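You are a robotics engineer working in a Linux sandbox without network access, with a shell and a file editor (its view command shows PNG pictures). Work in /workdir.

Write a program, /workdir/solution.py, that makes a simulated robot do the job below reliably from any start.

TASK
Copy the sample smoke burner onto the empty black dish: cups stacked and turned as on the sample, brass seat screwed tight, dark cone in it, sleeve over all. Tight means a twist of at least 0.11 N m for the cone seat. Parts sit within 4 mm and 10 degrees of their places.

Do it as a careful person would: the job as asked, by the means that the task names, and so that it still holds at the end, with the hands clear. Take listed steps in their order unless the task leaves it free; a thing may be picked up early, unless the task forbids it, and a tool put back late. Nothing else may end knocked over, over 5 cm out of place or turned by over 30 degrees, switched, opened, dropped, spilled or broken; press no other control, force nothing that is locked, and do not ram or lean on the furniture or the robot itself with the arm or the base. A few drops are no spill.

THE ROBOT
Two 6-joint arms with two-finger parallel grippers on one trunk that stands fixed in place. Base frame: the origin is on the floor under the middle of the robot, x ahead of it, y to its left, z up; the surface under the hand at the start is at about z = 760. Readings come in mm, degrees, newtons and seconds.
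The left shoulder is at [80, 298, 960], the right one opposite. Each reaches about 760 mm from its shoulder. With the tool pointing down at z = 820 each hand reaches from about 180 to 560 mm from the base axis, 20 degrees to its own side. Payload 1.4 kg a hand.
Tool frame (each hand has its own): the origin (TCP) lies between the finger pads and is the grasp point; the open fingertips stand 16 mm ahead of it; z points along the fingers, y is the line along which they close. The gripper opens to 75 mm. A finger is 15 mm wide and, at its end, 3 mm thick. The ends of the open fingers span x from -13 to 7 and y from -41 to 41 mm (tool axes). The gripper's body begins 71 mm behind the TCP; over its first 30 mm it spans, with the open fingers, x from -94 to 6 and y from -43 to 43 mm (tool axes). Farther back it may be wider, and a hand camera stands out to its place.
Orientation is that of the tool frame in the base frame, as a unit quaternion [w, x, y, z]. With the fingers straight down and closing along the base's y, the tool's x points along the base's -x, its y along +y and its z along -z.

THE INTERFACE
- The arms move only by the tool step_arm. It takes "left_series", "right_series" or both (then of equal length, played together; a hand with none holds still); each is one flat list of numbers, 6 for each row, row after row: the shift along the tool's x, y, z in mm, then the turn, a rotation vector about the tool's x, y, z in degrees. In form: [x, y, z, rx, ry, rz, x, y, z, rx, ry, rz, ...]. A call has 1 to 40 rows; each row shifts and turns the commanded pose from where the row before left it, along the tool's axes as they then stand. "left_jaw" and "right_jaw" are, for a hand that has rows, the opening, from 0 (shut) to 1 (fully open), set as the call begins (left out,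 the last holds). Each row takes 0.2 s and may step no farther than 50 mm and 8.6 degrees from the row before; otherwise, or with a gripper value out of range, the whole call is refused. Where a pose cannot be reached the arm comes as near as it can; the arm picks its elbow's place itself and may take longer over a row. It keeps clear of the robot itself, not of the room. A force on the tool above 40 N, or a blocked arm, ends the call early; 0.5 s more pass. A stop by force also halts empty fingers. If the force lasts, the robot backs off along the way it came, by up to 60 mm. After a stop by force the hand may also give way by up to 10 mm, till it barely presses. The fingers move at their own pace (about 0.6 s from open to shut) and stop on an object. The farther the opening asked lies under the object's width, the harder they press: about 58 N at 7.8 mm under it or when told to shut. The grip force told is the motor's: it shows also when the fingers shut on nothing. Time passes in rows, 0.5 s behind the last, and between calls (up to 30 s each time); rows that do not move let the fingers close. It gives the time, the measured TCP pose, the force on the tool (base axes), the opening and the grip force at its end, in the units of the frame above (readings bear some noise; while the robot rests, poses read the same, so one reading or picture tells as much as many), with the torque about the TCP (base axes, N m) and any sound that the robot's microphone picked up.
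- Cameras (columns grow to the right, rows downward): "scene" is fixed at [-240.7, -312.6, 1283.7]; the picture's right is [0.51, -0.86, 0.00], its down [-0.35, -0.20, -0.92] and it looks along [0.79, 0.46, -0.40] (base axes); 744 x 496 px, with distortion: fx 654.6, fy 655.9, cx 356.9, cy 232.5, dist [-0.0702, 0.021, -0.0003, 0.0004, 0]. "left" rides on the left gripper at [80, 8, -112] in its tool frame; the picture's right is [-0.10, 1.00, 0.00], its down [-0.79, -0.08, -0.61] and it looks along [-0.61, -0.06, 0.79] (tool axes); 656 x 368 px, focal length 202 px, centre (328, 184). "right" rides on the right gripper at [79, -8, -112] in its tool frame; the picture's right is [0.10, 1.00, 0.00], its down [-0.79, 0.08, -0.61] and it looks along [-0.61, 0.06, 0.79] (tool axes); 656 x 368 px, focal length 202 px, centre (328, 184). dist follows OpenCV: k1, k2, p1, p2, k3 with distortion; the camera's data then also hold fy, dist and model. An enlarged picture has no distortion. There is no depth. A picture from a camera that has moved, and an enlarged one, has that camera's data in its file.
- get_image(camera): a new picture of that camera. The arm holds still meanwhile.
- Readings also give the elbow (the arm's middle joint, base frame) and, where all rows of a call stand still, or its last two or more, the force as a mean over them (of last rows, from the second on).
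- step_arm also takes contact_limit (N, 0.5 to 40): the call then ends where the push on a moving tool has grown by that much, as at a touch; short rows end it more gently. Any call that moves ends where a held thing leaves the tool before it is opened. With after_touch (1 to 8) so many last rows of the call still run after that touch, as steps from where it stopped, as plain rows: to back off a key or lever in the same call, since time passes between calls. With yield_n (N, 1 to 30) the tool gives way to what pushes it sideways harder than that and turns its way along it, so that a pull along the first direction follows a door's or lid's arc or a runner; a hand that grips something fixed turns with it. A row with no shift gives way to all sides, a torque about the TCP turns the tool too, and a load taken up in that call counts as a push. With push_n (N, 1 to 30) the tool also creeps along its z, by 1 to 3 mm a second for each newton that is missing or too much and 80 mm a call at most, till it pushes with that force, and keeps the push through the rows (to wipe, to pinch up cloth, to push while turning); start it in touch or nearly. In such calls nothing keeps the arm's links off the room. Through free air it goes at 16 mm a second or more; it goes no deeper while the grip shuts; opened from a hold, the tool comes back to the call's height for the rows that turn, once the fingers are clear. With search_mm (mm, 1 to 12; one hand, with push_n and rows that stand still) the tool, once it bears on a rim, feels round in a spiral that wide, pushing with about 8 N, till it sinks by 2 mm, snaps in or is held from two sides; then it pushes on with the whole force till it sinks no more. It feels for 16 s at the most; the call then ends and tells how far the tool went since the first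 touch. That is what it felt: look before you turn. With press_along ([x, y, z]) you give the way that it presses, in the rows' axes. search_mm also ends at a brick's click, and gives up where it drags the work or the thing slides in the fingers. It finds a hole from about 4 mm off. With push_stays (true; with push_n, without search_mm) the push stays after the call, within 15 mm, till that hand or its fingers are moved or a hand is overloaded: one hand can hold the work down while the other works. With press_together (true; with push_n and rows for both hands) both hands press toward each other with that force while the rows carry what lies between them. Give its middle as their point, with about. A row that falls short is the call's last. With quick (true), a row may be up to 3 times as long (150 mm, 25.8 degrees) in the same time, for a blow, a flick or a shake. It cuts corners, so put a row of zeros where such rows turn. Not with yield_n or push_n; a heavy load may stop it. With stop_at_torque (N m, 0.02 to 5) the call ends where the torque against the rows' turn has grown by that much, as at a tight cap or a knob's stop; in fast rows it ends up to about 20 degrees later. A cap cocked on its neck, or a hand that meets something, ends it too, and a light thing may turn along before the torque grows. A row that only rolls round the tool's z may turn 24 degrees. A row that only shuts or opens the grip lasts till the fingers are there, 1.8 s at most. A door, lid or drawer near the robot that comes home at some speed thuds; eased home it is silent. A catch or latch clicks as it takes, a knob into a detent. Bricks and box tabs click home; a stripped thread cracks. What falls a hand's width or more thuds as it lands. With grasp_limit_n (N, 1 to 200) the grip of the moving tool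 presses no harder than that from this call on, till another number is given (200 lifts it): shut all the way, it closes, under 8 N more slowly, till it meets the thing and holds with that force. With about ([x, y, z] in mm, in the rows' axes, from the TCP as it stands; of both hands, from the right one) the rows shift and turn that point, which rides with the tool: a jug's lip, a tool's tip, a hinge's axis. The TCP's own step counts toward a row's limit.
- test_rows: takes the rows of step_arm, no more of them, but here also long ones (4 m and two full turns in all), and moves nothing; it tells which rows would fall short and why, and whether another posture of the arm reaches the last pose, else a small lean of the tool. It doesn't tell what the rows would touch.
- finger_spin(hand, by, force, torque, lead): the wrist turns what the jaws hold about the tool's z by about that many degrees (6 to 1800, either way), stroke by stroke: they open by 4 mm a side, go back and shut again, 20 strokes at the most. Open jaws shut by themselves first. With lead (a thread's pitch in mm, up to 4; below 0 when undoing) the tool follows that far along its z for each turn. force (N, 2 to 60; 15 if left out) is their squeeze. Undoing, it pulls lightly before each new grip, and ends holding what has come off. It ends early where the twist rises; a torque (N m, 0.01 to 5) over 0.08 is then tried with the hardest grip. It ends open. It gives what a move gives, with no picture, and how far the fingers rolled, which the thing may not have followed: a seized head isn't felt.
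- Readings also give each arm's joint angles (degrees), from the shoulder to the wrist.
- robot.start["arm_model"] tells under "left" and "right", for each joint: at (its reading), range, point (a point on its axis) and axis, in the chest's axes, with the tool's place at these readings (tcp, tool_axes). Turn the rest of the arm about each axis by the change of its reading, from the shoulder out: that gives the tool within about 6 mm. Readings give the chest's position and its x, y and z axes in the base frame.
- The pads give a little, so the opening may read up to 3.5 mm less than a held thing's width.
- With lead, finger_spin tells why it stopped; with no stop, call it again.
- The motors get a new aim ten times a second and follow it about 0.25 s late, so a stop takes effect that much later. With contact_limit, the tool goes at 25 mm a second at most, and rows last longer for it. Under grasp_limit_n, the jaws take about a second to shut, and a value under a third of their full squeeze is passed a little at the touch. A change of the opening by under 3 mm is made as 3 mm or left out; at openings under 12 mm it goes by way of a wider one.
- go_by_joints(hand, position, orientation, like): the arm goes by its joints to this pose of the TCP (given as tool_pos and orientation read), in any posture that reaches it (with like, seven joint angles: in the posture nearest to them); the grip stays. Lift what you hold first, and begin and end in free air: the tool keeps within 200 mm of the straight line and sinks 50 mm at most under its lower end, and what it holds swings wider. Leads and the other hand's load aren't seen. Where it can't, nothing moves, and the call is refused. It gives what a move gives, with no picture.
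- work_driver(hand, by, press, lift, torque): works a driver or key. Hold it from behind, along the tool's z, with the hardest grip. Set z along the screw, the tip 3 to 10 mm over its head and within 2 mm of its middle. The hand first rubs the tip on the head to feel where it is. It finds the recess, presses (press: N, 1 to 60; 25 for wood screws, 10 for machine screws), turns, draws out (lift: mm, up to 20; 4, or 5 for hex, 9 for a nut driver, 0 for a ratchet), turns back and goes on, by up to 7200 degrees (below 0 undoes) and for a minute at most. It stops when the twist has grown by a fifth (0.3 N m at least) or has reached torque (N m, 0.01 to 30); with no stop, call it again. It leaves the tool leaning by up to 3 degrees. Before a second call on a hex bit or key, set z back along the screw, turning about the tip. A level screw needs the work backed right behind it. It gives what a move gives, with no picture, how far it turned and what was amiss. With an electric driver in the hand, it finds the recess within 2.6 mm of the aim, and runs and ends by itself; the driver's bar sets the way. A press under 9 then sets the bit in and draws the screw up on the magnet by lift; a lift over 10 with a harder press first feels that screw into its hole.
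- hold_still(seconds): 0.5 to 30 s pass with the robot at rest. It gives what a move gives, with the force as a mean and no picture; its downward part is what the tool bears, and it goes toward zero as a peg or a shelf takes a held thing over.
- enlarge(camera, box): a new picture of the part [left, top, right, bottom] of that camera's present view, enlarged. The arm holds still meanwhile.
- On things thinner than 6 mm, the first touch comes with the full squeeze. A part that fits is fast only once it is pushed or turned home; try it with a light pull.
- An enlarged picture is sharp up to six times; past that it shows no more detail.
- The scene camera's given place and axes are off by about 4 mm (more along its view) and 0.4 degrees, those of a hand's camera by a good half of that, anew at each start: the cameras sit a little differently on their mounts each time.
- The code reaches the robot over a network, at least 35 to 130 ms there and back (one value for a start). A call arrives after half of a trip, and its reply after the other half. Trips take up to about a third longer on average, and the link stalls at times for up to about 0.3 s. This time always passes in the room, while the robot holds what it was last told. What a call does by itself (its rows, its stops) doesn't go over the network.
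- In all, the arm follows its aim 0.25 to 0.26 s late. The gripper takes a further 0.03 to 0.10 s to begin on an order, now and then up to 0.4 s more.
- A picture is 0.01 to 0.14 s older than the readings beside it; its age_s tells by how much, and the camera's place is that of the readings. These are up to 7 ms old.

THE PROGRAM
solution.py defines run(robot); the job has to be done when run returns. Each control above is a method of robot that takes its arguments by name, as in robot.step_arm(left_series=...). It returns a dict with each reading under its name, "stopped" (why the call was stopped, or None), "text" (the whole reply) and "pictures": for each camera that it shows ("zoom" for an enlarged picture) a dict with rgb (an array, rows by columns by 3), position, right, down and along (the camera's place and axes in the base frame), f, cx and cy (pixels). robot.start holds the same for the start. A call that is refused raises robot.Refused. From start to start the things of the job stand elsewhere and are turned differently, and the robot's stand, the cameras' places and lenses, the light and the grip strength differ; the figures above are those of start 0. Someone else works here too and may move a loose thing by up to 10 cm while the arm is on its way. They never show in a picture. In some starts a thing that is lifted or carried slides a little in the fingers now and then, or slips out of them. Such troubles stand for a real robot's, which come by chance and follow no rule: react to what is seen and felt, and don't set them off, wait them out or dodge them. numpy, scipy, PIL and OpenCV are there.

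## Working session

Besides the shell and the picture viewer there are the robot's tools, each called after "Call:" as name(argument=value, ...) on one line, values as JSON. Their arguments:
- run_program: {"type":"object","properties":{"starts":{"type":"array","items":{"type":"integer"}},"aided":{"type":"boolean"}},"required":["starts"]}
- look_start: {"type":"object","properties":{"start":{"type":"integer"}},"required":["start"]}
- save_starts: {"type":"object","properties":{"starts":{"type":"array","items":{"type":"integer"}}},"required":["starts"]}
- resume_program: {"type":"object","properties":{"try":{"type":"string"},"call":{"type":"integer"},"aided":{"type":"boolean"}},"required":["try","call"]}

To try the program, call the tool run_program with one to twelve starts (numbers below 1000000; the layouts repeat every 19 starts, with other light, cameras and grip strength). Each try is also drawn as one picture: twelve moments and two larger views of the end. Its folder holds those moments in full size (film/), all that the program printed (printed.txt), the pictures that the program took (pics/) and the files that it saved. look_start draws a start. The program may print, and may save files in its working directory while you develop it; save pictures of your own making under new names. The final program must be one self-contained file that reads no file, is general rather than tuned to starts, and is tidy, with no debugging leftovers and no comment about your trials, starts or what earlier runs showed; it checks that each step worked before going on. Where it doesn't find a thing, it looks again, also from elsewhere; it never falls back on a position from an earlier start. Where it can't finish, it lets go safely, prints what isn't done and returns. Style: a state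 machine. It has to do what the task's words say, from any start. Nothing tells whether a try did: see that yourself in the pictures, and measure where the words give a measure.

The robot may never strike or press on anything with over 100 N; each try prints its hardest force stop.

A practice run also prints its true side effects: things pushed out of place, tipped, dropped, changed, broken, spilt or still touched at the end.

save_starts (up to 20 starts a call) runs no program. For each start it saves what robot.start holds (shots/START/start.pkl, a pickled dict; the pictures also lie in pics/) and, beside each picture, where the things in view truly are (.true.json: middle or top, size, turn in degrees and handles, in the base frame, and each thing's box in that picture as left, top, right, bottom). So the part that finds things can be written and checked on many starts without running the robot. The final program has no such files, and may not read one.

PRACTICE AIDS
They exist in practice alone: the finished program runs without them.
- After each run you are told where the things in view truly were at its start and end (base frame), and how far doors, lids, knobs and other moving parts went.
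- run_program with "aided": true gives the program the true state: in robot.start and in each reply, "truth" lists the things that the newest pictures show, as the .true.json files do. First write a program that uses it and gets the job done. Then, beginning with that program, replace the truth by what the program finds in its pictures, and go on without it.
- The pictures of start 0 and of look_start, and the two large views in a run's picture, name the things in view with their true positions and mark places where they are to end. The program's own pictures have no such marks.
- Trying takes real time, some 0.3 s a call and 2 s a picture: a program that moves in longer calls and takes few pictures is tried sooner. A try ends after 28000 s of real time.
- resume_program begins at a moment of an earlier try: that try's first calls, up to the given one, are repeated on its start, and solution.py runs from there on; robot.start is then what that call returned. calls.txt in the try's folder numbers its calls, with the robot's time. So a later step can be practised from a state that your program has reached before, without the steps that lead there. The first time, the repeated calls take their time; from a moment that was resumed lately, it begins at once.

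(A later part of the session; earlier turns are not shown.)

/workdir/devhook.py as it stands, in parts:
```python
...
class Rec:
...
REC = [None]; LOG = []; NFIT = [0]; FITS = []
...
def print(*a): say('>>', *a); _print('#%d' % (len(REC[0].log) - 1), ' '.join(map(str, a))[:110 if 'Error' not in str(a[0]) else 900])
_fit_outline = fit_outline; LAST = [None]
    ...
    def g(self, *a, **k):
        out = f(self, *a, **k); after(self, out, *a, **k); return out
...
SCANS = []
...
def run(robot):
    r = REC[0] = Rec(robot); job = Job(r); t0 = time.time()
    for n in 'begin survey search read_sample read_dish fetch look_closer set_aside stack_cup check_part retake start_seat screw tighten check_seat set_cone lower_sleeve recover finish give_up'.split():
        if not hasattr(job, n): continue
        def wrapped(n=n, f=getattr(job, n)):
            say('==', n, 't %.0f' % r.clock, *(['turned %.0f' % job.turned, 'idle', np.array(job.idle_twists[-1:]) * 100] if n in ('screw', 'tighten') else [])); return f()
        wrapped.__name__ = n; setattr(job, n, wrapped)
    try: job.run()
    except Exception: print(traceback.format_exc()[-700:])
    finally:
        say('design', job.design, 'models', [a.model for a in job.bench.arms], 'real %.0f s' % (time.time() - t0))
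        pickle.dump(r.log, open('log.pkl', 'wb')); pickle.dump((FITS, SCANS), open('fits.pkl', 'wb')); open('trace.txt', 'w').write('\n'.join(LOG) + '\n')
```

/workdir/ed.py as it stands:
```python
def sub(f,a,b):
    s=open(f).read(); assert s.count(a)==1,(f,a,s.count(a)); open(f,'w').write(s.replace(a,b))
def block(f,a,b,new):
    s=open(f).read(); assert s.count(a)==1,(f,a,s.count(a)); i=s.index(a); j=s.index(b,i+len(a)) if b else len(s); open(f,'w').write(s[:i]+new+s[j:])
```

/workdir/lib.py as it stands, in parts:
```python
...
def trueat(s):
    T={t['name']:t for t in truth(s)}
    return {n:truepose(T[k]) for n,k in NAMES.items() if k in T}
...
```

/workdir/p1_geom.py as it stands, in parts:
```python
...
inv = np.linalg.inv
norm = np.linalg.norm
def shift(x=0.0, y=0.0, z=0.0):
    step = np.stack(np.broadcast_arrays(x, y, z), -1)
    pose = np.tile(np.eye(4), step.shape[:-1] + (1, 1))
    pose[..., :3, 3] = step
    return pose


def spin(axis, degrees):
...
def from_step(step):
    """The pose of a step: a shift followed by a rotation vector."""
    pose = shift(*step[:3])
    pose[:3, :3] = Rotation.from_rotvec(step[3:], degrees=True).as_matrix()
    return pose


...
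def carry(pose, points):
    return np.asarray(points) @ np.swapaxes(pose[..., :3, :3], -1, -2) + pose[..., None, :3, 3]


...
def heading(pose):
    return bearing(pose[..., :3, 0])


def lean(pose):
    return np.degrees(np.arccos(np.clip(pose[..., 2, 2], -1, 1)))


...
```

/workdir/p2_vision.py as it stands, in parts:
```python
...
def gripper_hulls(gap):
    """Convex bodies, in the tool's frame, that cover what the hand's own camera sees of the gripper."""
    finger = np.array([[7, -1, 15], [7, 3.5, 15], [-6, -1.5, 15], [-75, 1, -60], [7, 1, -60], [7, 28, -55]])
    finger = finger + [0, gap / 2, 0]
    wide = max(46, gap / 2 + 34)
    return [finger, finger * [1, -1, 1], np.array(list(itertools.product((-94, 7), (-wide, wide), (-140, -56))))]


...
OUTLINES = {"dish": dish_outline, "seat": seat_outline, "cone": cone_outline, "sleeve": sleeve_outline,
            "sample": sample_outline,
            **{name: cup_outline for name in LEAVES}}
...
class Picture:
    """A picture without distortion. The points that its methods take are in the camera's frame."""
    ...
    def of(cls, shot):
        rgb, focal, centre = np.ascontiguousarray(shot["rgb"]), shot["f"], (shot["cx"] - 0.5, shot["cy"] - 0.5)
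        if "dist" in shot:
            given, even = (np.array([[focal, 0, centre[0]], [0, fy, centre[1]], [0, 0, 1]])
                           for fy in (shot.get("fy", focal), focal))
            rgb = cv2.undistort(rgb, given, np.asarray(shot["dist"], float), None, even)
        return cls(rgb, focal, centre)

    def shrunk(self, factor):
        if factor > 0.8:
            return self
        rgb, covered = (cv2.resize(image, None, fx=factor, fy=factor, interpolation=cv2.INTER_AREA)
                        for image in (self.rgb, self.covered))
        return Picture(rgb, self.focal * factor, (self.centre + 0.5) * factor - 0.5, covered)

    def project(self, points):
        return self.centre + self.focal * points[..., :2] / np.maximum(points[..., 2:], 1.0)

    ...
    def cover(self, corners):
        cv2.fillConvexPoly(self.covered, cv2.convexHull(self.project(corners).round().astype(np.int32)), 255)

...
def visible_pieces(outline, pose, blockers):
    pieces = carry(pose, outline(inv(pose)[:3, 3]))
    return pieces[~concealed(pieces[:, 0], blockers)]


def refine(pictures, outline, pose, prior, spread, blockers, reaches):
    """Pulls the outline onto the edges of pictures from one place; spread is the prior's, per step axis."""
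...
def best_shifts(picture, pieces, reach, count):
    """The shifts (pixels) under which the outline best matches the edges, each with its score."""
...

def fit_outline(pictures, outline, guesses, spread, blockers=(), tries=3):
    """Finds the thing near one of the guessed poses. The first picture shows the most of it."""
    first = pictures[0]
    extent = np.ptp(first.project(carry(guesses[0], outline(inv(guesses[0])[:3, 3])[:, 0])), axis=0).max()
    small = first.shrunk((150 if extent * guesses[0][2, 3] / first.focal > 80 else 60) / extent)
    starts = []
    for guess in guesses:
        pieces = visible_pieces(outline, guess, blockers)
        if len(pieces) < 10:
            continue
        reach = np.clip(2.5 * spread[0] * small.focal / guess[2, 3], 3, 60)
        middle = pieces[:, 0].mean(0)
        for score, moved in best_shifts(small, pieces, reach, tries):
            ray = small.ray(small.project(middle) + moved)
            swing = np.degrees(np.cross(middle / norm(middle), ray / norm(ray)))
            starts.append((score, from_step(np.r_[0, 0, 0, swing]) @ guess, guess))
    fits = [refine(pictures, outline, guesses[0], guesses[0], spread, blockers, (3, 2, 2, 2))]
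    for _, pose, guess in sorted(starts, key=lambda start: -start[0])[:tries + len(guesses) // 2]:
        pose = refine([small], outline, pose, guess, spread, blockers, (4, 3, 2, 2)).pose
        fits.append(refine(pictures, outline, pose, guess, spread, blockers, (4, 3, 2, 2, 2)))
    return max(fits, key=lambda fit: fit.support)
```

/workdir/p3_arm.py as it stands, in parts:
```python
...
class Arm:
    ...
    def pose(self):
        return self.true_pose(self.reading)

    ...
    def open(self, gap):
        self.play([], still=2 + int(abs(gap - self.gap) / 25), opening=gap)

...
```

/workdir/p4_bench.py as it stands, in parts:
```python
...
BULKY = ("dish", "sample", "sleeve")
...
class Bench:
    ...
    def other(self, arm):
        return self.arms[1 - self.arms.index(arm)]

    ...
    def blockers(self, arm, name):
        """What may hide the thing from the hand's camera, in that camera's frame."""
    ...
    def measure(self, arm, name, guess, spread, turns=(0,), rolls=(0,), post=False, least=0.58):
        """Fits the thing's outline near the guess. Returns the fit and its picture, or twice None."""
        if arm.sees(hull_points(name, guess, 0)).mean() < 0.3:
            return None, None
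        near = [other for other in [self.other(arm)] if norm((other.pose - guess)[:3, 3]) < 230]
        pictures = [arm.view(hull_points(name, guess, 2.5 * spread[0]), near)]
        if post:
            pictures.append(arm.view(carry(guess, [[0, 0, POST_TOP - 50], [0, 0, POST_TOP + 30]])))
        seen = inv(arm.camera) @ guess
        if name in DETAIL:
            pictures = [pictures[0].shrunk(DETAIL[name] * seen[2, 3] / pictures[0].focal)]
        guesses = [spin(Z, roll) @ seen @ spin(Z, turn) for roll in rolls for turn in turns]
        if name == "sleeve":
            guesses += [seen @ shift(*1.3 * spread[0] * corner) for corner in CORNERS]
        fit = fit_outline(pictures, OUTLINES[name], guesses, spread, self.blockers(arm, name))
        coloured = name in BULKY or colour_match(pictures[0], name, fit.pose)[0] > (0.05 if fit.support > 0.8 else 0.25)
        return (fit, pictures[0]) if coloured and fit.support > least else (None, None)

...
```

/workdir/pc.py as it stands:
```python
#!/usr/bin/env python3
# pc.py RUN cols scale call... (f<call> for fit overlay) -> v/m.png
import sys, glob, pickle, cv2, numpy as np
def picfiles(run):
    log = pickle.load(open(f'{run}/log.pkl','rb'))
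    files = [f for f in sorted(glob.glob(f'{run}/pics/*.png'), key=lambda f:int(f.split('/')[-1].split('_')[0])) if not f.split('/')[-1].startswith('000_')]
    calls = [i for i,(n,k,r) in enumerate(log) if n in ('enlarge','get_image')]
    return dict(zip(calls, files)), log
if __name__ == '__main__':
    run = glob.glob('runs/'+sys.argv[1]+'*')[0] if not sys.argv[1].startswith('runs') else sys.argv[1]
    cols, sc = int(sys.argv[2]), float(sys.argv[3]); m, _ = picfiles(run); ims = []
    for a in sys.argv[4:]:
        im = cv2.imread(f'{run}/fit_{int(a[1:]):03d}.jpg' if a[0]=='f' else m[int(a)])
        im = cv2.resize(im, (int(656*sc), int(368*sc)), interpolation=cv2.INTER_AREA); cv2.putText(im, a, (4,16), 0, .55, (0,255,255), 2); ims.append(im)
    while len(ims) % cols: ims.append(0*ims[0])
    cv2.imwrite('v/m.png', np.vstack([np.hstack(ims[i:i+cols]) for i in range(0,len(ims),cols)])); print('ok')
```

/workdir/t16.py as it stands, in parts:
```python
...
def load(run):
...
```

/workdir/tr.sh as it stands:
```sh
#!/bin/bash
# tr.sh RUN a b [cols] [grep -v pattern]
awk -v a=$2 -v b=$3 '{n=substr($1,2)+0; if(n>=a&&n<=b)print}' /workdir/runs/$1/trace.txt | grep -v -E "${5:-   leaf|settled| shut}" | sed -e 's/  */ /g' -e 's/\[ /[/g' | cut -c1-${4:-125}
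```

```bash
cd /workdir && ./tr.sh 017_start18 0 140 135 "   leaf|settled| shut|cand (seat|cone|green|teal|pink)| (seat|cone|green cup|teal cup|pink cup) " | head -80; python3 -c "
from lib import *
for k,v in trueat(18).items(): print(k,v[:3,3],heading(v).round(0))"
```

```text
#0 == begin t 0
#4 == survey t 6
#8 cand dish [(442, 52), (382, 254), (374, 174), (538, 288)]
#9 l dish NO sup 0.58 n208 col 0.74 d [6.6 -1.9 3.1 2.5] at [448.6 50.1 763.1] h 3 lean 2.6 
#10 l dish NO sup 0.30 n213 col 0.61 d [5.4 -1.4 4.6 2.7] at [387.4 252.6 764.6] h 3 lean 3.1 
#11 l dish NO sup 0.25 n210 col 0.45 d [15.0 -7.0 -2.4 -2.8] at [389.0 167.0 757.6] h -3 lean 3.5 
#13 cand dish [(438, 58), (364, 162), (336, -48), (448, 152)]
#14 l dish NO sup 0.62 n213 col 0.66 d [2.0 -1.4 0.2 -0.8] at [440.0 56.6 760.2] h -1 lean 2.4 
#15 l dish NO sup 0.26 n213 col 0.20 d [-4.1 47.4 31.9 -1.9] at [359.9 209.4 791.9] h -2 lean 9.1 
#16 l dish NO sup 0.24 n123 col 0.32 d [-17.8 4.0 4.4 0.7] at [318.2 -44.0 764.4] h 1 lean 2.2 
#18 cand dish [(454, 60), (400, 218), (544, 250), (540, 230)]
#19 l dish NO sup 0.61 n215 col 0.71 d [1.7 -0.5 11.6 -2.8] at [455.7 59.5 771.6] h -3 lean 4.1 
#20 l dish NO sup 0.29 n209 col 0.00 d [23.5 -4.7 19.2 -2.6] at [423.5 213.3 779.2] h -3 lean 5.2 
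#21 l dish NO sup 0.29 n202 col 0.13 d [-16.5 0.2 -19.4 -0.4] at [527.5 250.2 740.6] h -0 lean 2.9 
#23 cand dish [(448, 72), (396, 216), (556, 264), (648, -470)]
#24 l dish NO sup 0.69 n184 col 0.73 d [4.3 -2.2 7.0 -5.5] at [452.3 69.8 767.0] h -6 lean 2.5 
#25 l dish NO sup 0.30 n167 col 0.45 d [19.8 1.8 17.6 0.1] at [415.8 217.8 777.6] h 0 lean 2.9 
#26 l dish NO sup 0.34 n210 col 0.24 d [-18.5 2.1 -16.0 2.9] at [537.5 266.1 744.0] h 3 lean 3.7 
#30 cand dish [(512, 398), (496, 394), (320, -44), (530, 406)]
#31 r dish NO sup 0.27 n215 col 0.36 d [-0.2 -6.4 -25.2 0.2] at [511.8 391.6 734.8] h 0 lean 2.2 
#32 r dish NO sup 0.27 n215 col 0.09 d [-8.0 -17.1 -37.5 2.6] at [488.0 376.9 722.5] h 3 lean 5.8 
#33 r dish NO sup 0.21 n219 col 0.00 d [-14.7 -2.9 -7.3 2.5] at [305.3 -46.9 752.7] h 2 lean 2.5 
#35 cand dish [(424, 84), (262, -454), (256, -390), (332, -28)]
#36 r dish OK sup 1.00 n215 col 0.72 d [0.4 0.6 -1.5 -5.8] at [424.4 84.6 758.5] h -6 lean 1.7 
#37 cand sample [(644, 234), (644, 216), (634, 278), (550, 238)]
#38 r sample NO sup 0.30 n170 col 0.24 d [-2.3 -1.4 -17.3 -0.0] at [641.7 232.6 766.7] h -0 lean 1.5 
#39 r sample NO sup 0.28 n170 col 0.28 d [-7.2 4.4 -11.2 -0.0] at [636.8 220.4 772.8] h -0 lean 1.0 
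#40 r sample NO sup 0.37 n121 col 0.34 d [-6.1 3.2 -8.0 -0.0] at [627.9 281.2 776.0] h -0 lean 1.0 
#40 cand sleeve [(456, -150)]
#41 r sleeve OK sup 0.72 n185 col 0.84 d [1.6 -0.3 -0.9 -0.0] at [457.6 -150.3 759.1] h -0 lean 0.1 
#54 r dish OK sup 0.81 n64 col 0.00 d [-0.4 -0.9 -5.4 -0.0] at [426.7 91.7 754.6] h -7 lean 0.8 
#55 r sleeve OK sup 0.71 n172 col 0.80 d [-2.5 -1.2 0.3 -0.0] at [453.7 -152.0 760.3] h -1 lean 0.6 
#57 cand sample []
#62 r dish OK sup 0.92 n215 col 0.58 d [-2.4 -4.5 -1.7 -1.8] at [430.2 85.9 758.3] h -10 lean 0.5 
#63 r sleeve OK sup 0.67 n112 col 0.26 d [-0.2 -0.2 -0.5 -0.0] at [451.3 -154.6 759.5] h -2 lean 0.3 
#67 cand sample []
#67 == search t 52
#70 cand sample []
#71 cand sample []
#72 cand sample []
#73 cand sample []
#74 cand sample []
#75 cand sample [(456, 248)]
#76 l sample OK sup 0.79 n108 col 0.54 d [8.4 -8.2 0.1 2.8] at [464.4 239.8 784.1] h 3 lean 4.6 
#76 == read_sample t 61
#78 l sample NO sup 0.36 n146 col 0.10 d [12.4 36.9 -11.3 0.0] at [475.0 277.4 772.7] h 3 lean 5.3 
#79 l sample NO sup 0.44 n148 col 0.17 d [11.1 35.6 -14.3 -2.0] at [473.8 276.0 769.7] h 1 lean 6.2 
#79 >> read_sample: the sample is not where it was
#79 == recover t 68
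#81 == search t 70
#83 l sample NO sup 0.60 n148 col 0.27 d [12.7 23.8 7.3 0.0] at [475.9 264.3 791.3] h 3 lean 2.8 
#84 cand sample [(528, -364), (548, -310), (552, -376), (542, -338)]
#85 l sample NO sup 0.31 n170 col 0.38 d [-3.4 1.4 1.9 0.0] at [524.6 -362.8 785.9] h 3 lean 1.5 
#86 l sample NO sup 0.31 n170 col 0.33 d [10.4 -10.8 14.0 0.0] at [558.9 -320.2 798.0] h 3 lean 1.8 
#87 l sample NO sup 0.31 n171 col 0.35 d [-20.3 -9.7 -10.9 -0.0] at [532.2 -386.7 773.1] h 3 lean 0.9 
#89 l sample OK sup 0.82 n164 col 0.43 d [1.8 8.4 5.7 2.2] at [465.8 248.3 789.7] h 5 lean 3.9 
#89 == read_sample t 78
#91 l sample NO sup 0.54 n144 col 0.37 d [16.1 17.4 2.8 -2.1] at [480.3 267.0 786.8] h 3 lean 6.1 
#92 l sample NO sup 0.54 n144 col 0.33 d [16.0 16.1 2.3 -2.1] at [480.3 265.7 786.3] h 3 lean 5.6 
#92 >> read_sample: the sample is not where it was
#92 == recover t 83
#94 == search t 86
#96 l sample NO sup 0.66 n156 col 0.25 d [10.6 9.1 7.5 2.8] at [475.6 258.3 791.5] h 8 lean 3.2 
#97 cand sample [(522, -376), (524, -358), (542, -338), (564, -316)]
#98 l sample NO sup 0.36 n170 col 0.40 d [0.4 11.3 0.0 -0.0] at [521.4 -364.7 784.0] h 5 lean 1.7 
#99 l sample NO sup 0.39 n170 col 0.39 d [0.4 -8.4 -0.3 0.0] at [525.1 -366.3 783.7] h 5 lean 1.1 
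#100 l sample NO sup 0.35 n170 col 0.35 d [-18.2 -6.1 1.8 -0.0] at [524.4 -345.7 785.8] h 5 lean 2.7 
#102 l sample OK sup 0.77 n164 col 0.43 d [-0.2 0.8 6.1 2.2] at [465.5 249.1 790.1] h 7 lean 3.9 
#102 == read_sample t 93
#104 l sample NO sup 0.44 n150 col 0.02 d [-0.7 13.0 -5.9 2.1] at [463.2 261.9 778.1] h 9 lean 1.6 
#105 l sample NO sup 0.53 n146 col 0.34 d [17.8 14.3 2.1 -2.1] at [481.4 265.5 786.1] h 5 lean 6.1 
#105 >> read_sample: the sample is not where it was
#105 == recover t 98
#107 == search t 101
#109 l sample NO sup 0.66 n160 col 0.27 d [13.3 6.9 6.3 2.8] at [477.8 257.6 790.3] h 10 lean 4.0 
#110 cand sample [(520, -370), (564, -316), (540, -358), (570, -338)]
#111 l sample NO sup 0.35 n172 col 0.35 d [1.0 2.0 0.4 0.0] at [520.8 -367.9 784.4] h 7 lean 0.6 
#112 l sample NO sup 0.28 n170 col 0.29 d [3.9 -10.4 9.9 -0.0] at [569.2 -325.8 793.9] h 7 lean 2.5 
#113 l sample NO sup 0.35 n172 col 0.43 d [2.0 -4.8 -2.6 -0.0] at [542.6 -362.5 781.4] h 7 lean 0.5 
#115 l sample OK sup 0.77 n166 col 0.44 d [0.0 0.2 6.1 2.2] at [465.6 249.2 790.1] h 10 lean 3.8 
dish [435.  86. 760.] -100.0
green cup [ 318.2  -142.31  760.  ] 118.0
teal cup [250.74 185.01 760.  ] 37.0
pink cup [322.05  16.43 760.  ] 86.0
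seat [353. -34. 760.] -179.0
cone [291. 330. 760.] -151.0
sleeve [ 453. -157.  760.] -159.0
sample [454. 274. 786.] -96.0
```

```bash
cd /workdir && python3 pf.py 2 1 0 017_18:9 017_18:14 017_18:19 017_18:24; cat pf.py; ./tr.sh 017_start18 0 9 150; tail -1 runs/017_start18/trace.txt | cut -c1-400
```

```text
ok
#!/usr/bin/env python3
# pf.py cols scale crop run:call ... (fit overlays; run:pcall = raw picture)
import sys,cv2,numpy as np,glob
from pc import picfiles
cols,sc,crop=int(sys.argv[1]),float(sys.argv[2]),int(sys.argv[3]); ims=[]
for a in sys.argv[4:]:
    r,c=a.split(':'); r='runs/'+r.replace('_','_start')
    im=cv2.imread(picfiles(r)[0][int(c[1:])] if c[0]=='p' else f'{r}/fit_{int(c):03d}.jpg')
    im=cv2.resize(im,(656,368))[:,crop:656-crop]; im=cv2.resize(im,None,fx=sc,fy=sc,interpolation=cv2.INTER_AREA); cv2.putText(im,a,(4,14),0,.5,(0,255,255),2); ims.append(im)
while len(ims)%cols: ims.append(0*ims[0])
cv2.imwrite('v/m.png',np.vstack([np.hstack(ims[i:i+cols]) for i in range(0,len(ims),cols)])); print('ok')
#0 == begin t 0
#4 == survey t 6
#8 cand dish [(442, 52), (382, 254), (374, 174), (538, 288)]
#9 l dish NO sup 0.58 n208 col 0.74 d [6.6 -1.9 3.1 2.5] at [448.6 50.1 763.1] h 3 lean 2.6 
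#128 design None models [array([-0.0, -0.0,  0.0,  0.0, -0.0, -0.0, -0.0,  0.0,  0.0, -0.0,  0.0,  0.0, -0.0, -0.0]), array([-0.3,  0.2,  0.3, -0.4,  1.8, -3.0,  0.2, -0.0, -0.1, -1.5, -3.1, -4.2, -0.4, -1.4])] real 188 s
```

View /workdir/v/m.png

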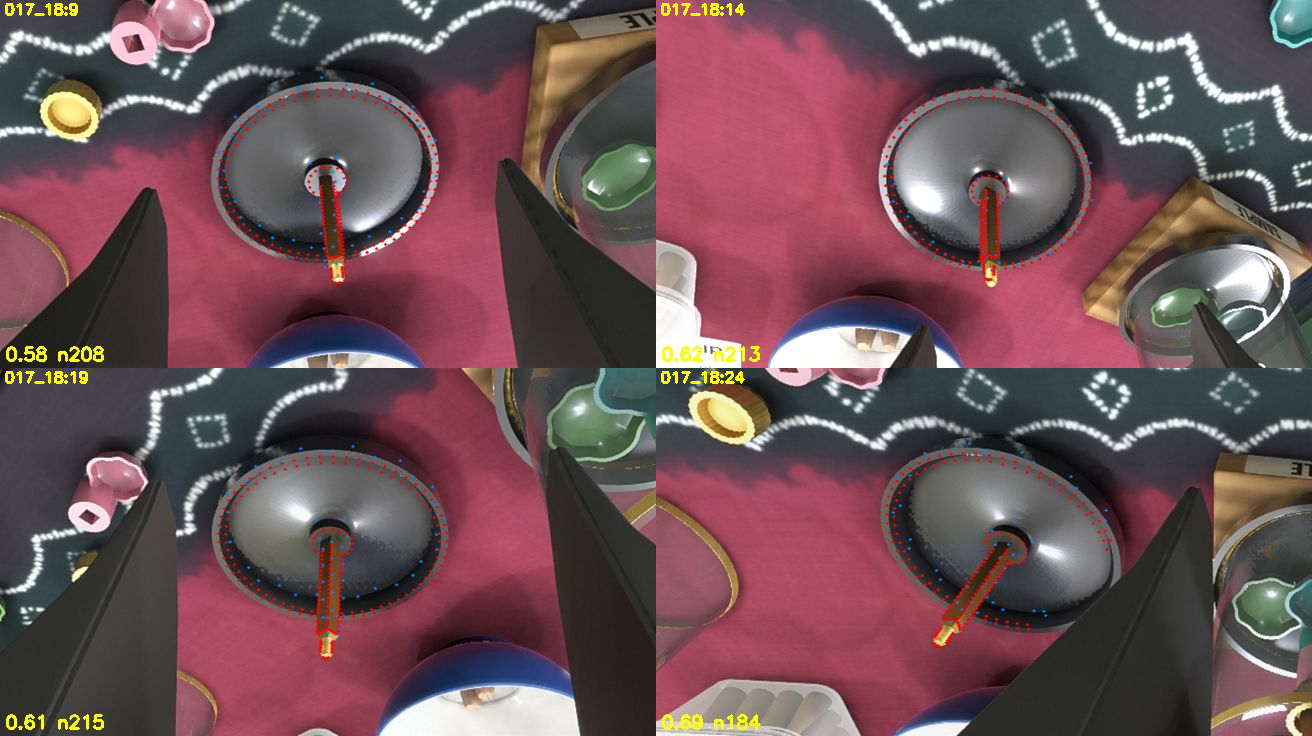

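```bash
cd /workdir && cat pc.py; cat t16.py | head -40; cat build.sh
```

```text
#!/usr/bin/env python3
# pc.py RUN cols scale call... (f<call> for fit overlay) -> v/m.png
import sys, glob, pickle, cv2, numpy as np
def picfiles(run):
    log = pickle.load(open(f'{run}/log.pkl','rb'))
    files = [f for f in sorted(glob.glob(f'{run}/pics/*.png'), key=lambda f:int(f.split('/')[-1].split('_')[0])) if not f.split('/')[-1].startswith('000_')]
    calls = [i for i,(n,k,r) in enumerate(log) if n in ('enlarge','get_image')]
    return dict(zip(calls, files)), log
if __name__ == '__main__':
    run = glob.glob('runs/'+sys.argv[1]+'*')[0] if not sys.argv[1].startswith('runs') else sys.argv[1]
    cols, sc = int(sys.argv[2]), float(sys.argv[3]); m, _ = picfiles(run); ims = []
    for a in sys.argv[4:]:
        im = cv2.imread(f'{run}/fit_{int(a[1:]):03d}.jpg' if a[0]=='f' else m[int(a)])
        im = cv2.resize(im, (int(656*sc), int(368*sc)), interpolation=cv2.INTER_AREA); cv2.putText(im, a, (4,16), 0, .55, (0,255,255), 2); ims.append(im)
    while len(ims) % cols: ims.append(0*ims[0])
    cv2.imwrite('v/m.png', np.vstack([np.hstack(ims[i:i+cols]) for i in range(0,len(ims),cols)])); print('ok')
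from lib import *
import sys,re
class R:
    def __init__(s,st): s.start=st
def load(run):
    L=pickle.load(open(f'runs/{run}/log.pkl','rb')); F,_=pickle.load(open(f'runs/{run}/fits.pkl','rb'))
    st=dict(L[0][2]); st['pictures']={k:dict(v,rgb=np.zeros((368,656,3),np.uint8)) for k,v in st['pictures'].items()}
    arms={h:Arm(R(st),h) for h in HANDS}; out=[]
    for call,h,name,ok,sup,col,cam,pose,ld in F:
        shot=list(L[call][2]['pictures'].values())[0]; out.append((call,h,name,ok,sup,camera_pose(shot)@inv(arms[h].told_mount),cam,pose,ld))
    # mounts: camera = true_pose(reading, model0) @ mount at first fit
    for h in HANDS:
        f=next(o for o in out if o[1]==h); arms[h].mount=inv(arms[h].true_pose(f[5]))@f[6]
    return arms,out,L
if __name__=='__main__':
  for run in sys.argv[1:]:
    s=int(run.split('start')[1]); T=trueat(s%19); arms,out,L=load(run)
    tr=open(f'runs/{run}/trace.txt').read(); first=int(re.search(r'#(\d+) == fetch',tr).group(1))
    print(run, re.search(r'models (.*) real',tr).group(1).replace('array','').replace(' ',''))
    for h in HANDS:
        a=arms[h]; S=[o for o in out if o[1]==h and o[3] and o[4]>.7 and o[0]<first+6 and o[2] in T and o[2] not in('sample','seat','cone')]
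        rd_=np.array([o[5] for o in S]); P=np.array([o[7] for o in S]); G=np.array([T[o[2]][:3,3] for o in S])
        def res(m):
            W=a.true_pose(rd_,m)@a.mount@P
            return np.r_[(W[:,:3,3]-G).ravel(), np.degrees(W[:,:2,2]).ravel()*2, m/[3,3,3,4,4,4,1,1,1]]
        m=least_squares(res,np.zeros(9),loss='soft_l1').x; W=a.true_pose(rd_,m)@a.mount@P; e=norm(W[:,:3,3]-G,axis=1)
        on=np.array([(o[6]@o[7])[:3,3] for o in S])-G
        print('  ',h[0],len(S),'model',m.round(1),'res med %.1f max %.1f'%(np.median(e),e.max()),'online last',on[-3:].mean(0).round(0),'mount',to_step(inv(a.told_mount)@a.mount).round(1))
#!/bin/bash
cd /workdir; cat p1_geom.py p2_vision.py p2b_search.py p3_arm.py p4_bench.py p5_plan.py p6_job.py > solution.py
[ "$1" = dev ] && cat devhook.py >> solution.py
python3 -c "import ast;ast.parse(open('/workdir/solution.py').read())" && wc -l solution.py
```

```bash
cd /workdir && cat > t22.py <<'E'
from t16 import *
from pc import picfiles
import time
def pic(run,call,arm,L,files):
    shot=dict(list(L[call][2]['pictures'].values())[0]); shot['rgb']=cv2.imread(files[call])[:,:,::-1].copy()
    p=Picture.of(shot)
    for hull in gripper_hulls(75): p.cover(carry(inv(arm.mount),hull))
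    return p
run='017_start18'; arms,out,L=load(run); files,_=picfiles('runs/'+run)
for call,xy in ((9,(442,52)),(14,(438,58)),(19,(454,60)),(24,(448,72))):
    o=next(o for o in out if o[0]==call); p=pic(run,call,arms['left'],L,files); cam=o[6]
    seen=inv(cam)@shift(*xy,760); spread=[14,14,16,4,4,2]
    t=time.time(); fit=fit_outline([p],dish_outline,[spin(Z,r)@seen for r in (0,-4,4)],spread); P=cam@fit.pose
    print(call,'%.2f'%fit.support,P[:3,3],'%.1f'%lean(P),'%.2fs'%(time.time()-t))
    for name,hop in [('far',None),('near',None)]+[(s,s) for s in ([3,0,0,0,0,0],[-3,0,0,0,0,0],[0,3,0,0,0,0],[0,-3,0,0,0,0],[0,0,0,3,0,0],[0,0,0,-3,0,0],[0,0,0,0,3,0],[0,0,0,0,-3,0])]:
        if hop is None: T=shift(*fit.pose[:3,3]*(0.05 if name=='far' else -0.05))@fit.pose
        else: T=fit.pose@from_step(np.array(hop,float))
        small=p.shrunk(.7)
        f=refine([small],dish_outline,T,seen,spread,(),(4,3,2,2)); f=refine([p],dish_outline,f.pose,seen,spread,(),(4,3,2,2,2)); g=refine([p],dish_outline,T,seen,spread,(),(4,3,2,2,2))
        print('   ',name,'%.2f %.2f'%(f.support,g.support),(cam@f.pose)[:3,3],'%.1f'%lean(cam@f.pose))
E
python3 t22.py
```

```text
9 0.58 [448.63  50.06 763.06] 2.6 0.14s
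    far 0.63 0.52 [455.7   46.13 753.51] 4.8
    near 0.62 0.63 [431.78  53.94 782.7 ] 2.7
    [3, 0, 0, 0, 0, 0] 0.58 0.57 [448.7   48.94 764.71] 4.0
    [-3, 0, 0, 0, 0, 0] 0.62 0.61 [444.39  50.82 765.67] 3.9
    [0, 3, 0, 0, 0, 0] 0.55 0.32 [448.75  49.98 762.94] 2.7
    [0, -3, 0, 0, 0, 0] 0.58 0.42 [448.61  48.84 764.87] 4.2
    [0, 0, 0, 3, 0, 0] 0.56 0.51 [448.75  49.98 762.93] 2.6
    [0, 0, 0, -3, 0, 0] 0.43 0.40 [444.55  49.99 768.42] 6.1
    [0, 0, 0, 0, 3, 0] 0.56 0.52 [448.81  49.95 762.87] 2.7
    [0, 0, 0, 0, -3, 0] 0.61 0.61 [444.37  50.82 765.67] 3.9
14 0.62 [440.    56.64 760.25] 2.4 0.11s
    far 0.62 0.51 [449.22  57.04 749.61] 4.5
    near 0.51 0.51 [426.99  53.07 778.76] 3.1
    [3, 0, 0, 0, 0, 0] 0.58 0.90 [443.62  56.13 760.3 ] 4.1
    [-3, 0, 0, 0, 0, 0] 0.48 0.48 [439.15  56.4  759.35] 5.8
    [0, 3, 0, 0, 0, 0] 0.56 0.36 [440.83  56.85 759.59] 3.3
    [0, -3, 0, 0, 0, 0] 0.45 0.39 [442.14  52.68 759.56] 3.5
    [0, 0, 0, 3, 0, 0] 0.61 0.51 [435.1   53.47 766.3 ] 4.0
    [0, 0, 0, -3, 0, 0] 0.57 0.57 [440.81  56.84 759.6 ] 3.3
    [0, 0, 0, 0, 3, 0] 0.49 0.50 [438.72  56.02 762.24] 2.5
    [0, 0, 0, 0, -3, 0] 0.62 0.62 [440.02  56.66 760.21] 2.4
19 0.61 [455.69  59.48 771.58] 4.1 0.11s
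    far 0.53 0.49 [460.85  50.26 761.62] 4.6
    near 0.87 0.53 [447.18  66.77 780.62] 4.6
    [3, 0, 0, 0, 0, 0] 0.55 0.57 [455.38  59.89 771.87] 4.0
    [-3, 0, 0, 0, 0, 0] 0.51 0.32 [453.56  59.52 771.61] 2.7
    [0, 3, 0, 0, 0, 0] 0.55 0.55 [455.36  59.91 771.89] 4.0
    [0, -3, 0, 0, 0, 0] 0.61 0.58 [453.86  58.93 773.57] 4.3
    [0, 0, 0, 3, 0, 0] 0.55 0.42 [455.39  59.88 771.87] 4.0
    [0, 0, 0, -3, 0, 0] 0.43 0.43 [455.97  59.23 771.35] 5.7
    [0, 0, 0, 0, 3, 0] 0.31 0.30 [455.65  60.07 771.68] 2.0
    [0, 0, 0, 0, -3, 0] 0.56 0.46 [456.52  58.58 770.73] 4.5
24 0.69 [452.35  69.77 766.96] 2.5 0.11s
    far 0.60 0.50 [457.97  64.87 760.4 ] 3.5
    near 0.84 0.83 [444.1   76.08 776.86] 3.9
    [3, 0, 0, 0, 0, 0] 0.57 0.56 [454.37  70.2  767.4 ] 4.1
    [-3, 0, 0, 0, 0, 0] 0.64 0.31 [443.98  76.55 774.91] 2.6
    [0, 3, 0, 0, 0, 0] 0.35 0.34 [452.44  71.69 767.43] 2.4
    [0, -3, 0, 0, 0, 0] 0.46 0.35 [448.24  71.36 772.79] 3.7
    [0, 0, 0, 3, 0, 0] 0.59 0.31 [452.02  69.55 767.03] 2.3
    [0, 0, 0, -3, 0, 0] 0.54 0.36 [451.16  68.78 768.91] 2.7
    [0, 0, 0, 0, 3, 0] 0.53 0.49 [458.75  64.45 760.91] 2.5
    [0, 0, 0, 0, -3, 0] 0.65 0.42 [443.95  76.57 774.95] 2.6
```

```bash
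cd /workdir && cat > t23.py <<'E'
exec(open('t22.py').read().split("for call,xy")[0])
def hops(pictures, outline, fit, prior, spread, blockers=(), seed=0, lat=1.5, rot=0.6, dep=0.7, reaches=(5,4,3,2,2)):
    rng=np.random.default_rng(seed); first=None
    for k in range(60):
        if fit.support>0.88: break
        hop=rng.normal(size=7)*[lat,lat,lat,rot*spread[3],rot*spread[4],0,dep*spread[2]]
        pose=shift(*hop[6]*fit.pose[:3,3]/norm(fit.pose[:3,3]))@fit.pose@shift(z=30)@from_step(hop[:6])@shift(z=-30)
        f=refine(pictures,outline,pose,prior,spread,blockers,reaches)
        if f.support>fit.support: fit=f
    return fit,k
for call,xy in ((9,(442,52)),(14,(438,58)),(19,(454,60)),(24,(448,72))):
    o=next(o for o in out if o[0]==call); p=pic(run,call,arms['left'],L,files); cam=o[6]
    seen=inv(cam)@shift(*xy,760); spread=[14,14,16,4,4,2]
    fit=fit_outline([p],dish_outline,[spin(Z,r)@seen for r in (0,-4,4)],spread)
    for kw in (dict(),dict(lat=2.5),dict(rot=.3),dict(reaches=(7,5,4,3,2,2))):
      s=''
      for seed in range(4):
        t=time.time(); f,k=hops([p],dish_outline,fit,seen,spread,seed=seed,**kw); P=cam@f.pose
        s+=' | %.2f k%d'%(f.support,k)
      print(call,kw,s,P[:3,3],'%.1f'%lean(P),'h %.0f'%heading(P),'%.2fs'%(time.time()-t))
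E
python3 t23.py
```

```text
9 {}  | 0.90 k22 | 0.90 k6 | 0.91 k10 | 0.90 k21 [438.21  50.26 773.91] 4.6 h -3 0.11s
9 {'lat': 2.5}  | 0.90 k4 | 0.90 k11 | 0.71 k59 | 0.65 k59 [451.98  46.94 755.58] 6.2 h -4 0.31s
9 {'rot': 0.3}  | 0.90 k4 | 0.90 k6 | 0.91 k4 | 0.90 k21 [438.21  50.26 773.91] 4.6 h -3 0.11s
9 {'reaches': (7, 5, 4, 3, 2, 2)}  | 0.90 k32 | 0.90 k3 | 0.90 k4 | 0.90 k17 [438.21  50.26 773.91] 4.6 h -3 0.11s
14 {}  | 0.90 k4 | 0.90 k2 | 0.90 k4 | 0.90 k2 [435.36  53.2  769.13] 4.1 h -3 0.01s
14 {'lat': 2.5}  | 0.90 k27 | 0.90 k8 | 0.90 k11 | 0.90 k15 [435.36  53.2  769.13] 4.1 h -3 0.08s
14 {'rot': 0.3}  | 0.90 k4 | 0.90 k1 | 0.90 k2 | 0.90 k2 [435.35  53.2  769.14] 4.1 h -3 0.01s
14 {'reaches': (7, 5, 4, 3, 2, 2)}  | 0.90 k2 | 0.90 k1 | 0.90 k2 | 0.90 k2 [435.35  53.2  769.14] 4.1 h -3 0.01s
19 {}  | 0.87 k59 | 0.87 k59 | 0.87 k59 | 0.88 k59 [447.17  66.79 780.64] 4.6 h -0 0.30s
19 {'lat': 2.5}  | 0.87 k59 | 0.87 k59 | 0.87 k59 | 0.87 k59 [447.19  66.76 780.61] 4.6 h -0 0.31s
19 {'rot': 0.3}  | 0.88 k59 | 0.87 k59 | 0.87 k59 | 0.87 k59 [447.2   66.75 780.59] 4.6 h -0 0.31s
19 {'reaches': (7, 5, 4, 3, 2, 2)}  | 0.87 k59 | 0.87 k59 | 0.87 k59 | 0.87 k59 [447.19  66.76 780.61] 4.6 h -0 0.37s
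24 {}  | 0.85 k59 | 0.85 k59 | 0.86 k59 | 0.85 k59 [444.1   76.07 776.86] 3.9 h -1 0.30s
24 {'lat': 2.5}  | 0.84 k59 | 0.84 k59 | 0.84 k59 | 0.69 k59 [452.35  69.77 766.96] 2.5 h -6 0.30s
24 {'rot': 0.3}  | 0.85 k59 | 0.85 k59 | 0.85 k59 | 0.85 k59 [444.1   76.07 776.86] 3.9 h -1 0.30s
24 {'reaches': (7, 5, 4, 3, 2, 2)}  | 0.84 k59 | 0.84 k59 | 0.84 k59 | 0.84 k59 [444.08  76.09 776.88] 3.9 h -1 0.37s
```

```bash
cd /workdir && python3 - <<'E'
from ed import *
block('p2_vision.py','def fit_outline(',None,'''def fit_outline(pictures, outline, guesses, spread, blockers=(), hops=0):
    """Finds the thing near one of the guessed poses. The first picture shows the most of it.

    An outline can catch on a neighbouring edge; hops are fresh starts from around the best fit so far."""
    first = pictures[0]
    extent = np.ptp(first.project(carry(guesses[0], outline(inv(guesses[0])[:3, 3])[:, 0])), axis=0).max()
    small = first.shrunk((150 if extent * guesses[0][2, 3] / first.focal > 80 else 60) / extent)
    starts = []
    for guess in guesses:
        pieces = visible_pieces(outline, guess, blockers)
        if len(pieces) < 10:
            continue
        reach = np.clip(2.5 * spread[0] * small.focal / guess[2, 3], 3, 60)
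        middle = pieces[:, 0].mean(0)
        for score, moved in best_shifts(small, pieces, reach, 3):
            ray = small.ray(small.project(middle) + moved)
            swing = np.degrees(np.cross(middle / norm(middle), ray / norm(ray)))
            starts.append((score, from_step(np.r_[0, 0, 0, swing]) @ guess, guess))
    fits = [(refine(pictures, outline, guesses[0], guesses[0], spread, blockers, (3, 2, 2, 2)), guesses[0])]
    for _, pose, guess in sorted(starts, key=lambda start: -start[0])[:3 + len(guesses) // 2]:
        pose = refine([small], outline, pose, guess, spread, blockers, (4, 3, 2, 2)).pose
        fits.append((refine(pictures, outline, pose, guess, spread, blockers, (4, 3, 2, 2, 2)), guess))
    best, guess = max(fits, key=lambda pair: pair[0].support)
    scatter = [0.7 * spread[2], 1.5, 1.5, 1.5, 0.4 * spread[3], 0.4 * spread[4], 0]
    for farther, *step in np.random.default_rng(0).normal(size=(hops, 7)) * scatter:
        if 0.35 < best.support < 0.88:
            pose = shift(*farther * best.pose[:3, 3] / norm(best.pose[:3, 3])) @ best.pose @ from_step(step)
            best = max(best, refine(pictures, outline, pose, guess, spread, blockers, (5, 4, 3, 2, 2)),
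                       key=lambda fit: fit.support)
    return best


''')
sub('p4_bench.py',"fit = fit_outline(pictures, OUTLINES[name], guesses, spread, self.blockers(arm, name))",
"hops = 60 * (name in BULKY and name not in (self.other(arm).load, *self.built))\n        fit = fit_outline(pictures, OUTLINES[name], guesses, spread, self.blockers(arm, name), hops)")
sub('devhook.py',"""def fit_outline(pictures, outline, guesses, spread, blockers=(), tries=3):
    fit = _fit_outline(pictures, outline, guesses, spread, blockers, tries); LAST[0] = (fit, pictures)
""","""ARGS = {}
def fit_outline(pictures, outline, guesses, spread, blockers=(), hops=0):
    fit = _fit_outline(pictures, outline, guesses, spread, blockers, hops); LAST[0] = (fit, pictures)
    ARGS[len(REC[0].log) - 1] = ([(cv2.imencode('.jpg', p.rgb, [1, 97])[1], p.focal, p.centre, cv2.imencode('.png', p.covered)[1]) for p in pictures], getattr(outline, '__name__', ''), guesses, spread, blockers, hops)
""")
sub('devhook.py',"pickle.dump((FITS, SCANS), open('fits.pkl', 'wb'));","pickle.dump((FITS, SCANS), open('fits.pkl', 'wb')); pickle.dump(ARGS, open('args.pkl', 'wb'));")
E
grep -n -E "cone" runs/017_start9/trace.txt | cut -c1-140 | head -30
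```

```text
20:#16 cand cone [(418, -316), (406, -278), (386, -60)]
21:#17 l cone NO sup 0.33 n60 col 0.03 d [ 9.8 -2.2  0.9 -0.0] at [ 427.8 -318.2  760.9] h -0 lean 0.2 
22:#18 l cone NO sup 0.31 n60 col 0.03 d [-3.3  3.5 -0.7  0.0] at [ 402.7 -274.5  759.3] h 0 lean 0.1 
23:#19 l cone NO sup 0.21 n60 col 0.00 d [ 6.9  5.8  0.1 -0.0] at [392.9 -54.2 760.1] h -0 lean 0.2 
31:#26 cand cone [(394, 324), (446, -110)]
32:#27 l cone NO sup 0.31 n60 col 0.29 d [ 2.5  2.6  0.3 -0.1] at [396.5 326.6 760.3] h -0 lean 0.1 
33:#28 l cone NO sup 0.19 n60 col 0.00 d [-3.3  7.4 -0.6  0.0] at [ 442.7 -102.6  759.4] h 0 lean 0.3 
40:#34 cand cone [(202, 188), (392, 214), (410, 210), (392, 338)]
41:#35 l cone OK sup 0.83 n60 col 1.00 d [ 0.5 -0.1  0.2  0.4] at [202.5 187.9 760.2] h 0 lean 0.5 
280:#491 grip cone left tilt 0
281:#493 l cone NO sup 0.57 n60 col 0.76 d [-0.5 -0.3  0.2 -0.1] at [201.5 186.5 760.2] h 1 lean 0.9 
282:#494 l cone NO sup 0.57 n60 col 0.76 d [-0.4 -0.1 -0.1  0.2] at [201.7 186.7 759.9] h 1 lean 0.8 
283:#494 >> fetch: the cone is not where it was
286:#498 l cone OK sup 0.90 n60 col 1.00 d [-1.1  0.9  0.2  0.2] at [200.9 187.7 760.2] h 1 lean 0.2 
288:#498 grip cone left tilt 0
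289:#500 l cone NO sup 0.50 n60 col 0.76 d [ 0.8 -1.3  0.1  0.1] at [201.8 186.4 760.1] h 1 lean 0.7 
290:#501 l cone NO sup 0.53 n60 col 0.76 d [ 0.8 -0.6  0.1  0.1] at [201.7 187.1 760.1] h 1 lean 0.5 
291:#501 >> fetch: the cone is not where it was
294:#505 l cone OK sup 0.90 n60 col 1.00 d [0.3 0.4 0.2 0.2] at [201.2 188.1 760.2] h 1 lean 0.2 
296:#505 grip cone left tilt 0
297:#507 l cone NO sup 0.55 n60 col 0.76 d [ 0.6 -0.9  0.1  0.0] at [201.9 187.2 760.1] h 1 lean 0.8 
298:#508 l cone NO sup 0.48 n60 col 0.76 d [ 0.6 -0.8 -0.0  0.0] at [201.9 187.3 760.0] h 1 lean 0.6 
299:#508 >> fetch: the cone is not where it was
302:#512 l cone OK sup 0.90 n60 col 1.00 d [-0.2 -0.1  0.4  0.1] at [201.0 188.0 760.4] h 1 lean 0.2 
304:#512 grip cone left tilt 0
305:#514 l cone OK sup 0.58 n60 col 0.76 d [ 0.4 -1.1  0.2  0.1] at [201.4 186.9 760.2] h 1 lean 0.9 
307:#516 l cone NO sup 0.14 n60 col 0.00 d [-0.7 -0.4 -0.1  0.0] at [200.8 186.5 759.9] h 1 lean 0.1 
308:#517 l cone NO sup 0.20 n60 col 0.00 d [-0.7 -0.4  0.1  0.0] at [200.8 186.5 760.1] h 1 lean 0.0 
309:#517 >> fetch: the cone is not where it was
312:#521 l cone OK sup 0.92 n60 col 1.00 d [-0.3  0.9  0.1  0.1] at [201.1 187.8 760.1] h 1 lean 0.2 
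```

```bash
cd /workdir && python3 pf.py 2 1 0 017_9:493 017_9:498 017_9:516 017_9:p514
```

```text
ok
```

View /workdir/v/m.png

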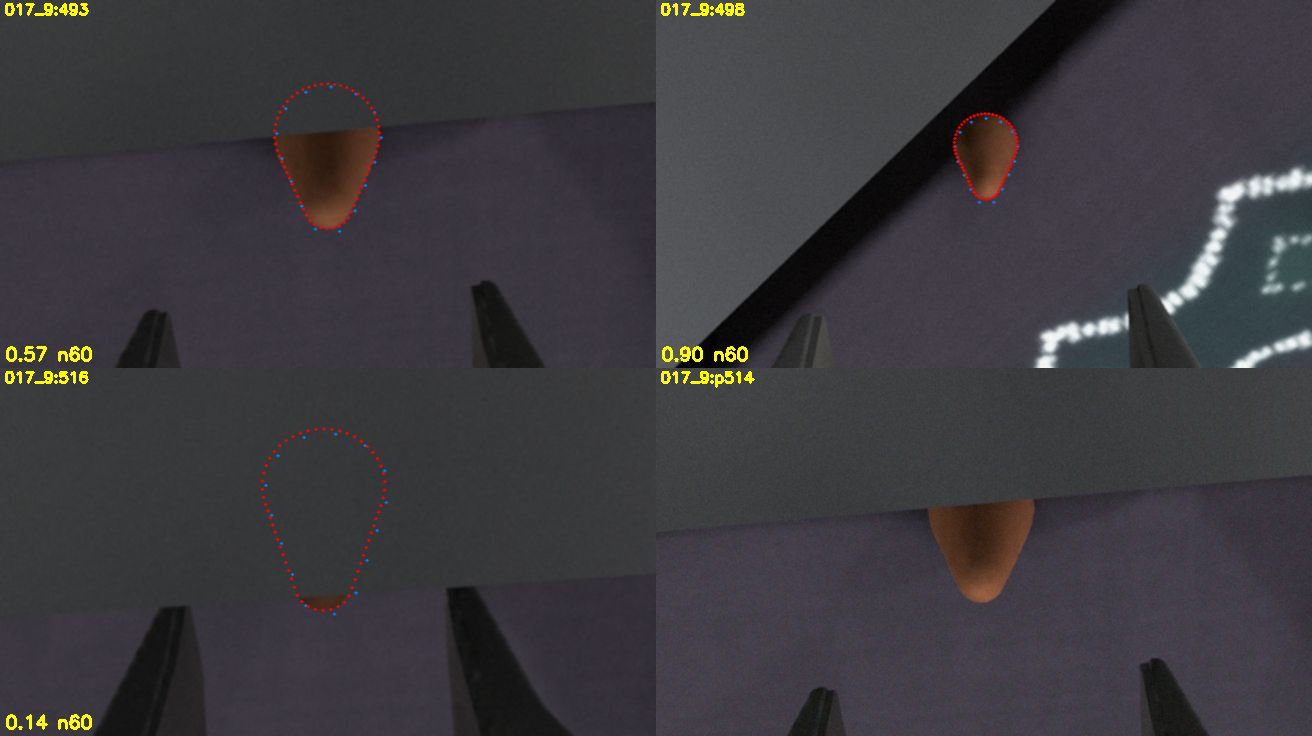

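```bash
cd /workdir && cat > t24.py <<'E'
from t16 import *
from pc import picfiles
run='017_start9'; arms,out,L=load(run); files,_=picfiles('runs/'+run)
rows=[]
for call,px in ((493,[(10,160),(640,102)]),(516,[(10,614-368),(640,574-368)]),(514,[(10,530-368),(640,476-368)]),(498,[(10,366),(390,5)])):
    o=next(o for o in out if o[0]==call); shot=dict(list(L[call][2]['pictures'].values())[0]); shot['rgb']=cv2.imread(files[call]); p=Picture.of(shot); cam=o[6]
    k=p.rgb.shape[1]/656
    for u in px:
        d=cam[:3,:3]@p.ray(np.array(u)*k); c=cam[:3,3]
        print(call,c,[ (z,(c+d*(z-c[2])/d[2])[:2].round(0)) for z in (780,820,840,860)])
E
python3 t24.py
```

```text
493 [123.41 192.98 951.48] [(780, array([194., 139.])), (820, array([177., 152.])), (840, array([169., 158.])), (860, array([161., 164.]))]
493 [123.41 192.98 951.48] [(780, array([193., 233.])), (820, array([177., 224.])), (840, array([169., 219.])), (860, array([161., 215.]))]
516 [124.3  191.86 919.85] [(780, array([207., 144.])), (820, array([184., 158.])), (840, array([172., 164.])), (860, array([160., 171.]))]
516 [124.3  191.86 919.85] [(780, array([207., 228.])), (820, array([184., 217.])), (840, array([172., 212.])), (860, array([160., 207.]))]
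514 [124.03 194.5  950.61] [(780, array([194., 141.])), (820, array([177., 153.])), (840, array([169., 160.])), (860, array([161., 166.]))]
514 [124.03 194.5  950.61] [(780, array([193., 234.])), (820, array([177., 224.])), (840, array([169., 220.])), (860, array([161., 215.]))]
498 [ 105.46  278.5  1078.24] [(780, array([180.,  78.])), (820, array([170., 105.])), (840, array([165., 118.])), (860, array([160., 132.]))]
498 [ 105.46  278.5  1078.24] [(780, array([180., 228.])), (820, array([170., 234.])), (840, array([165., 238.])), (860, array([160., 241.]))]
```

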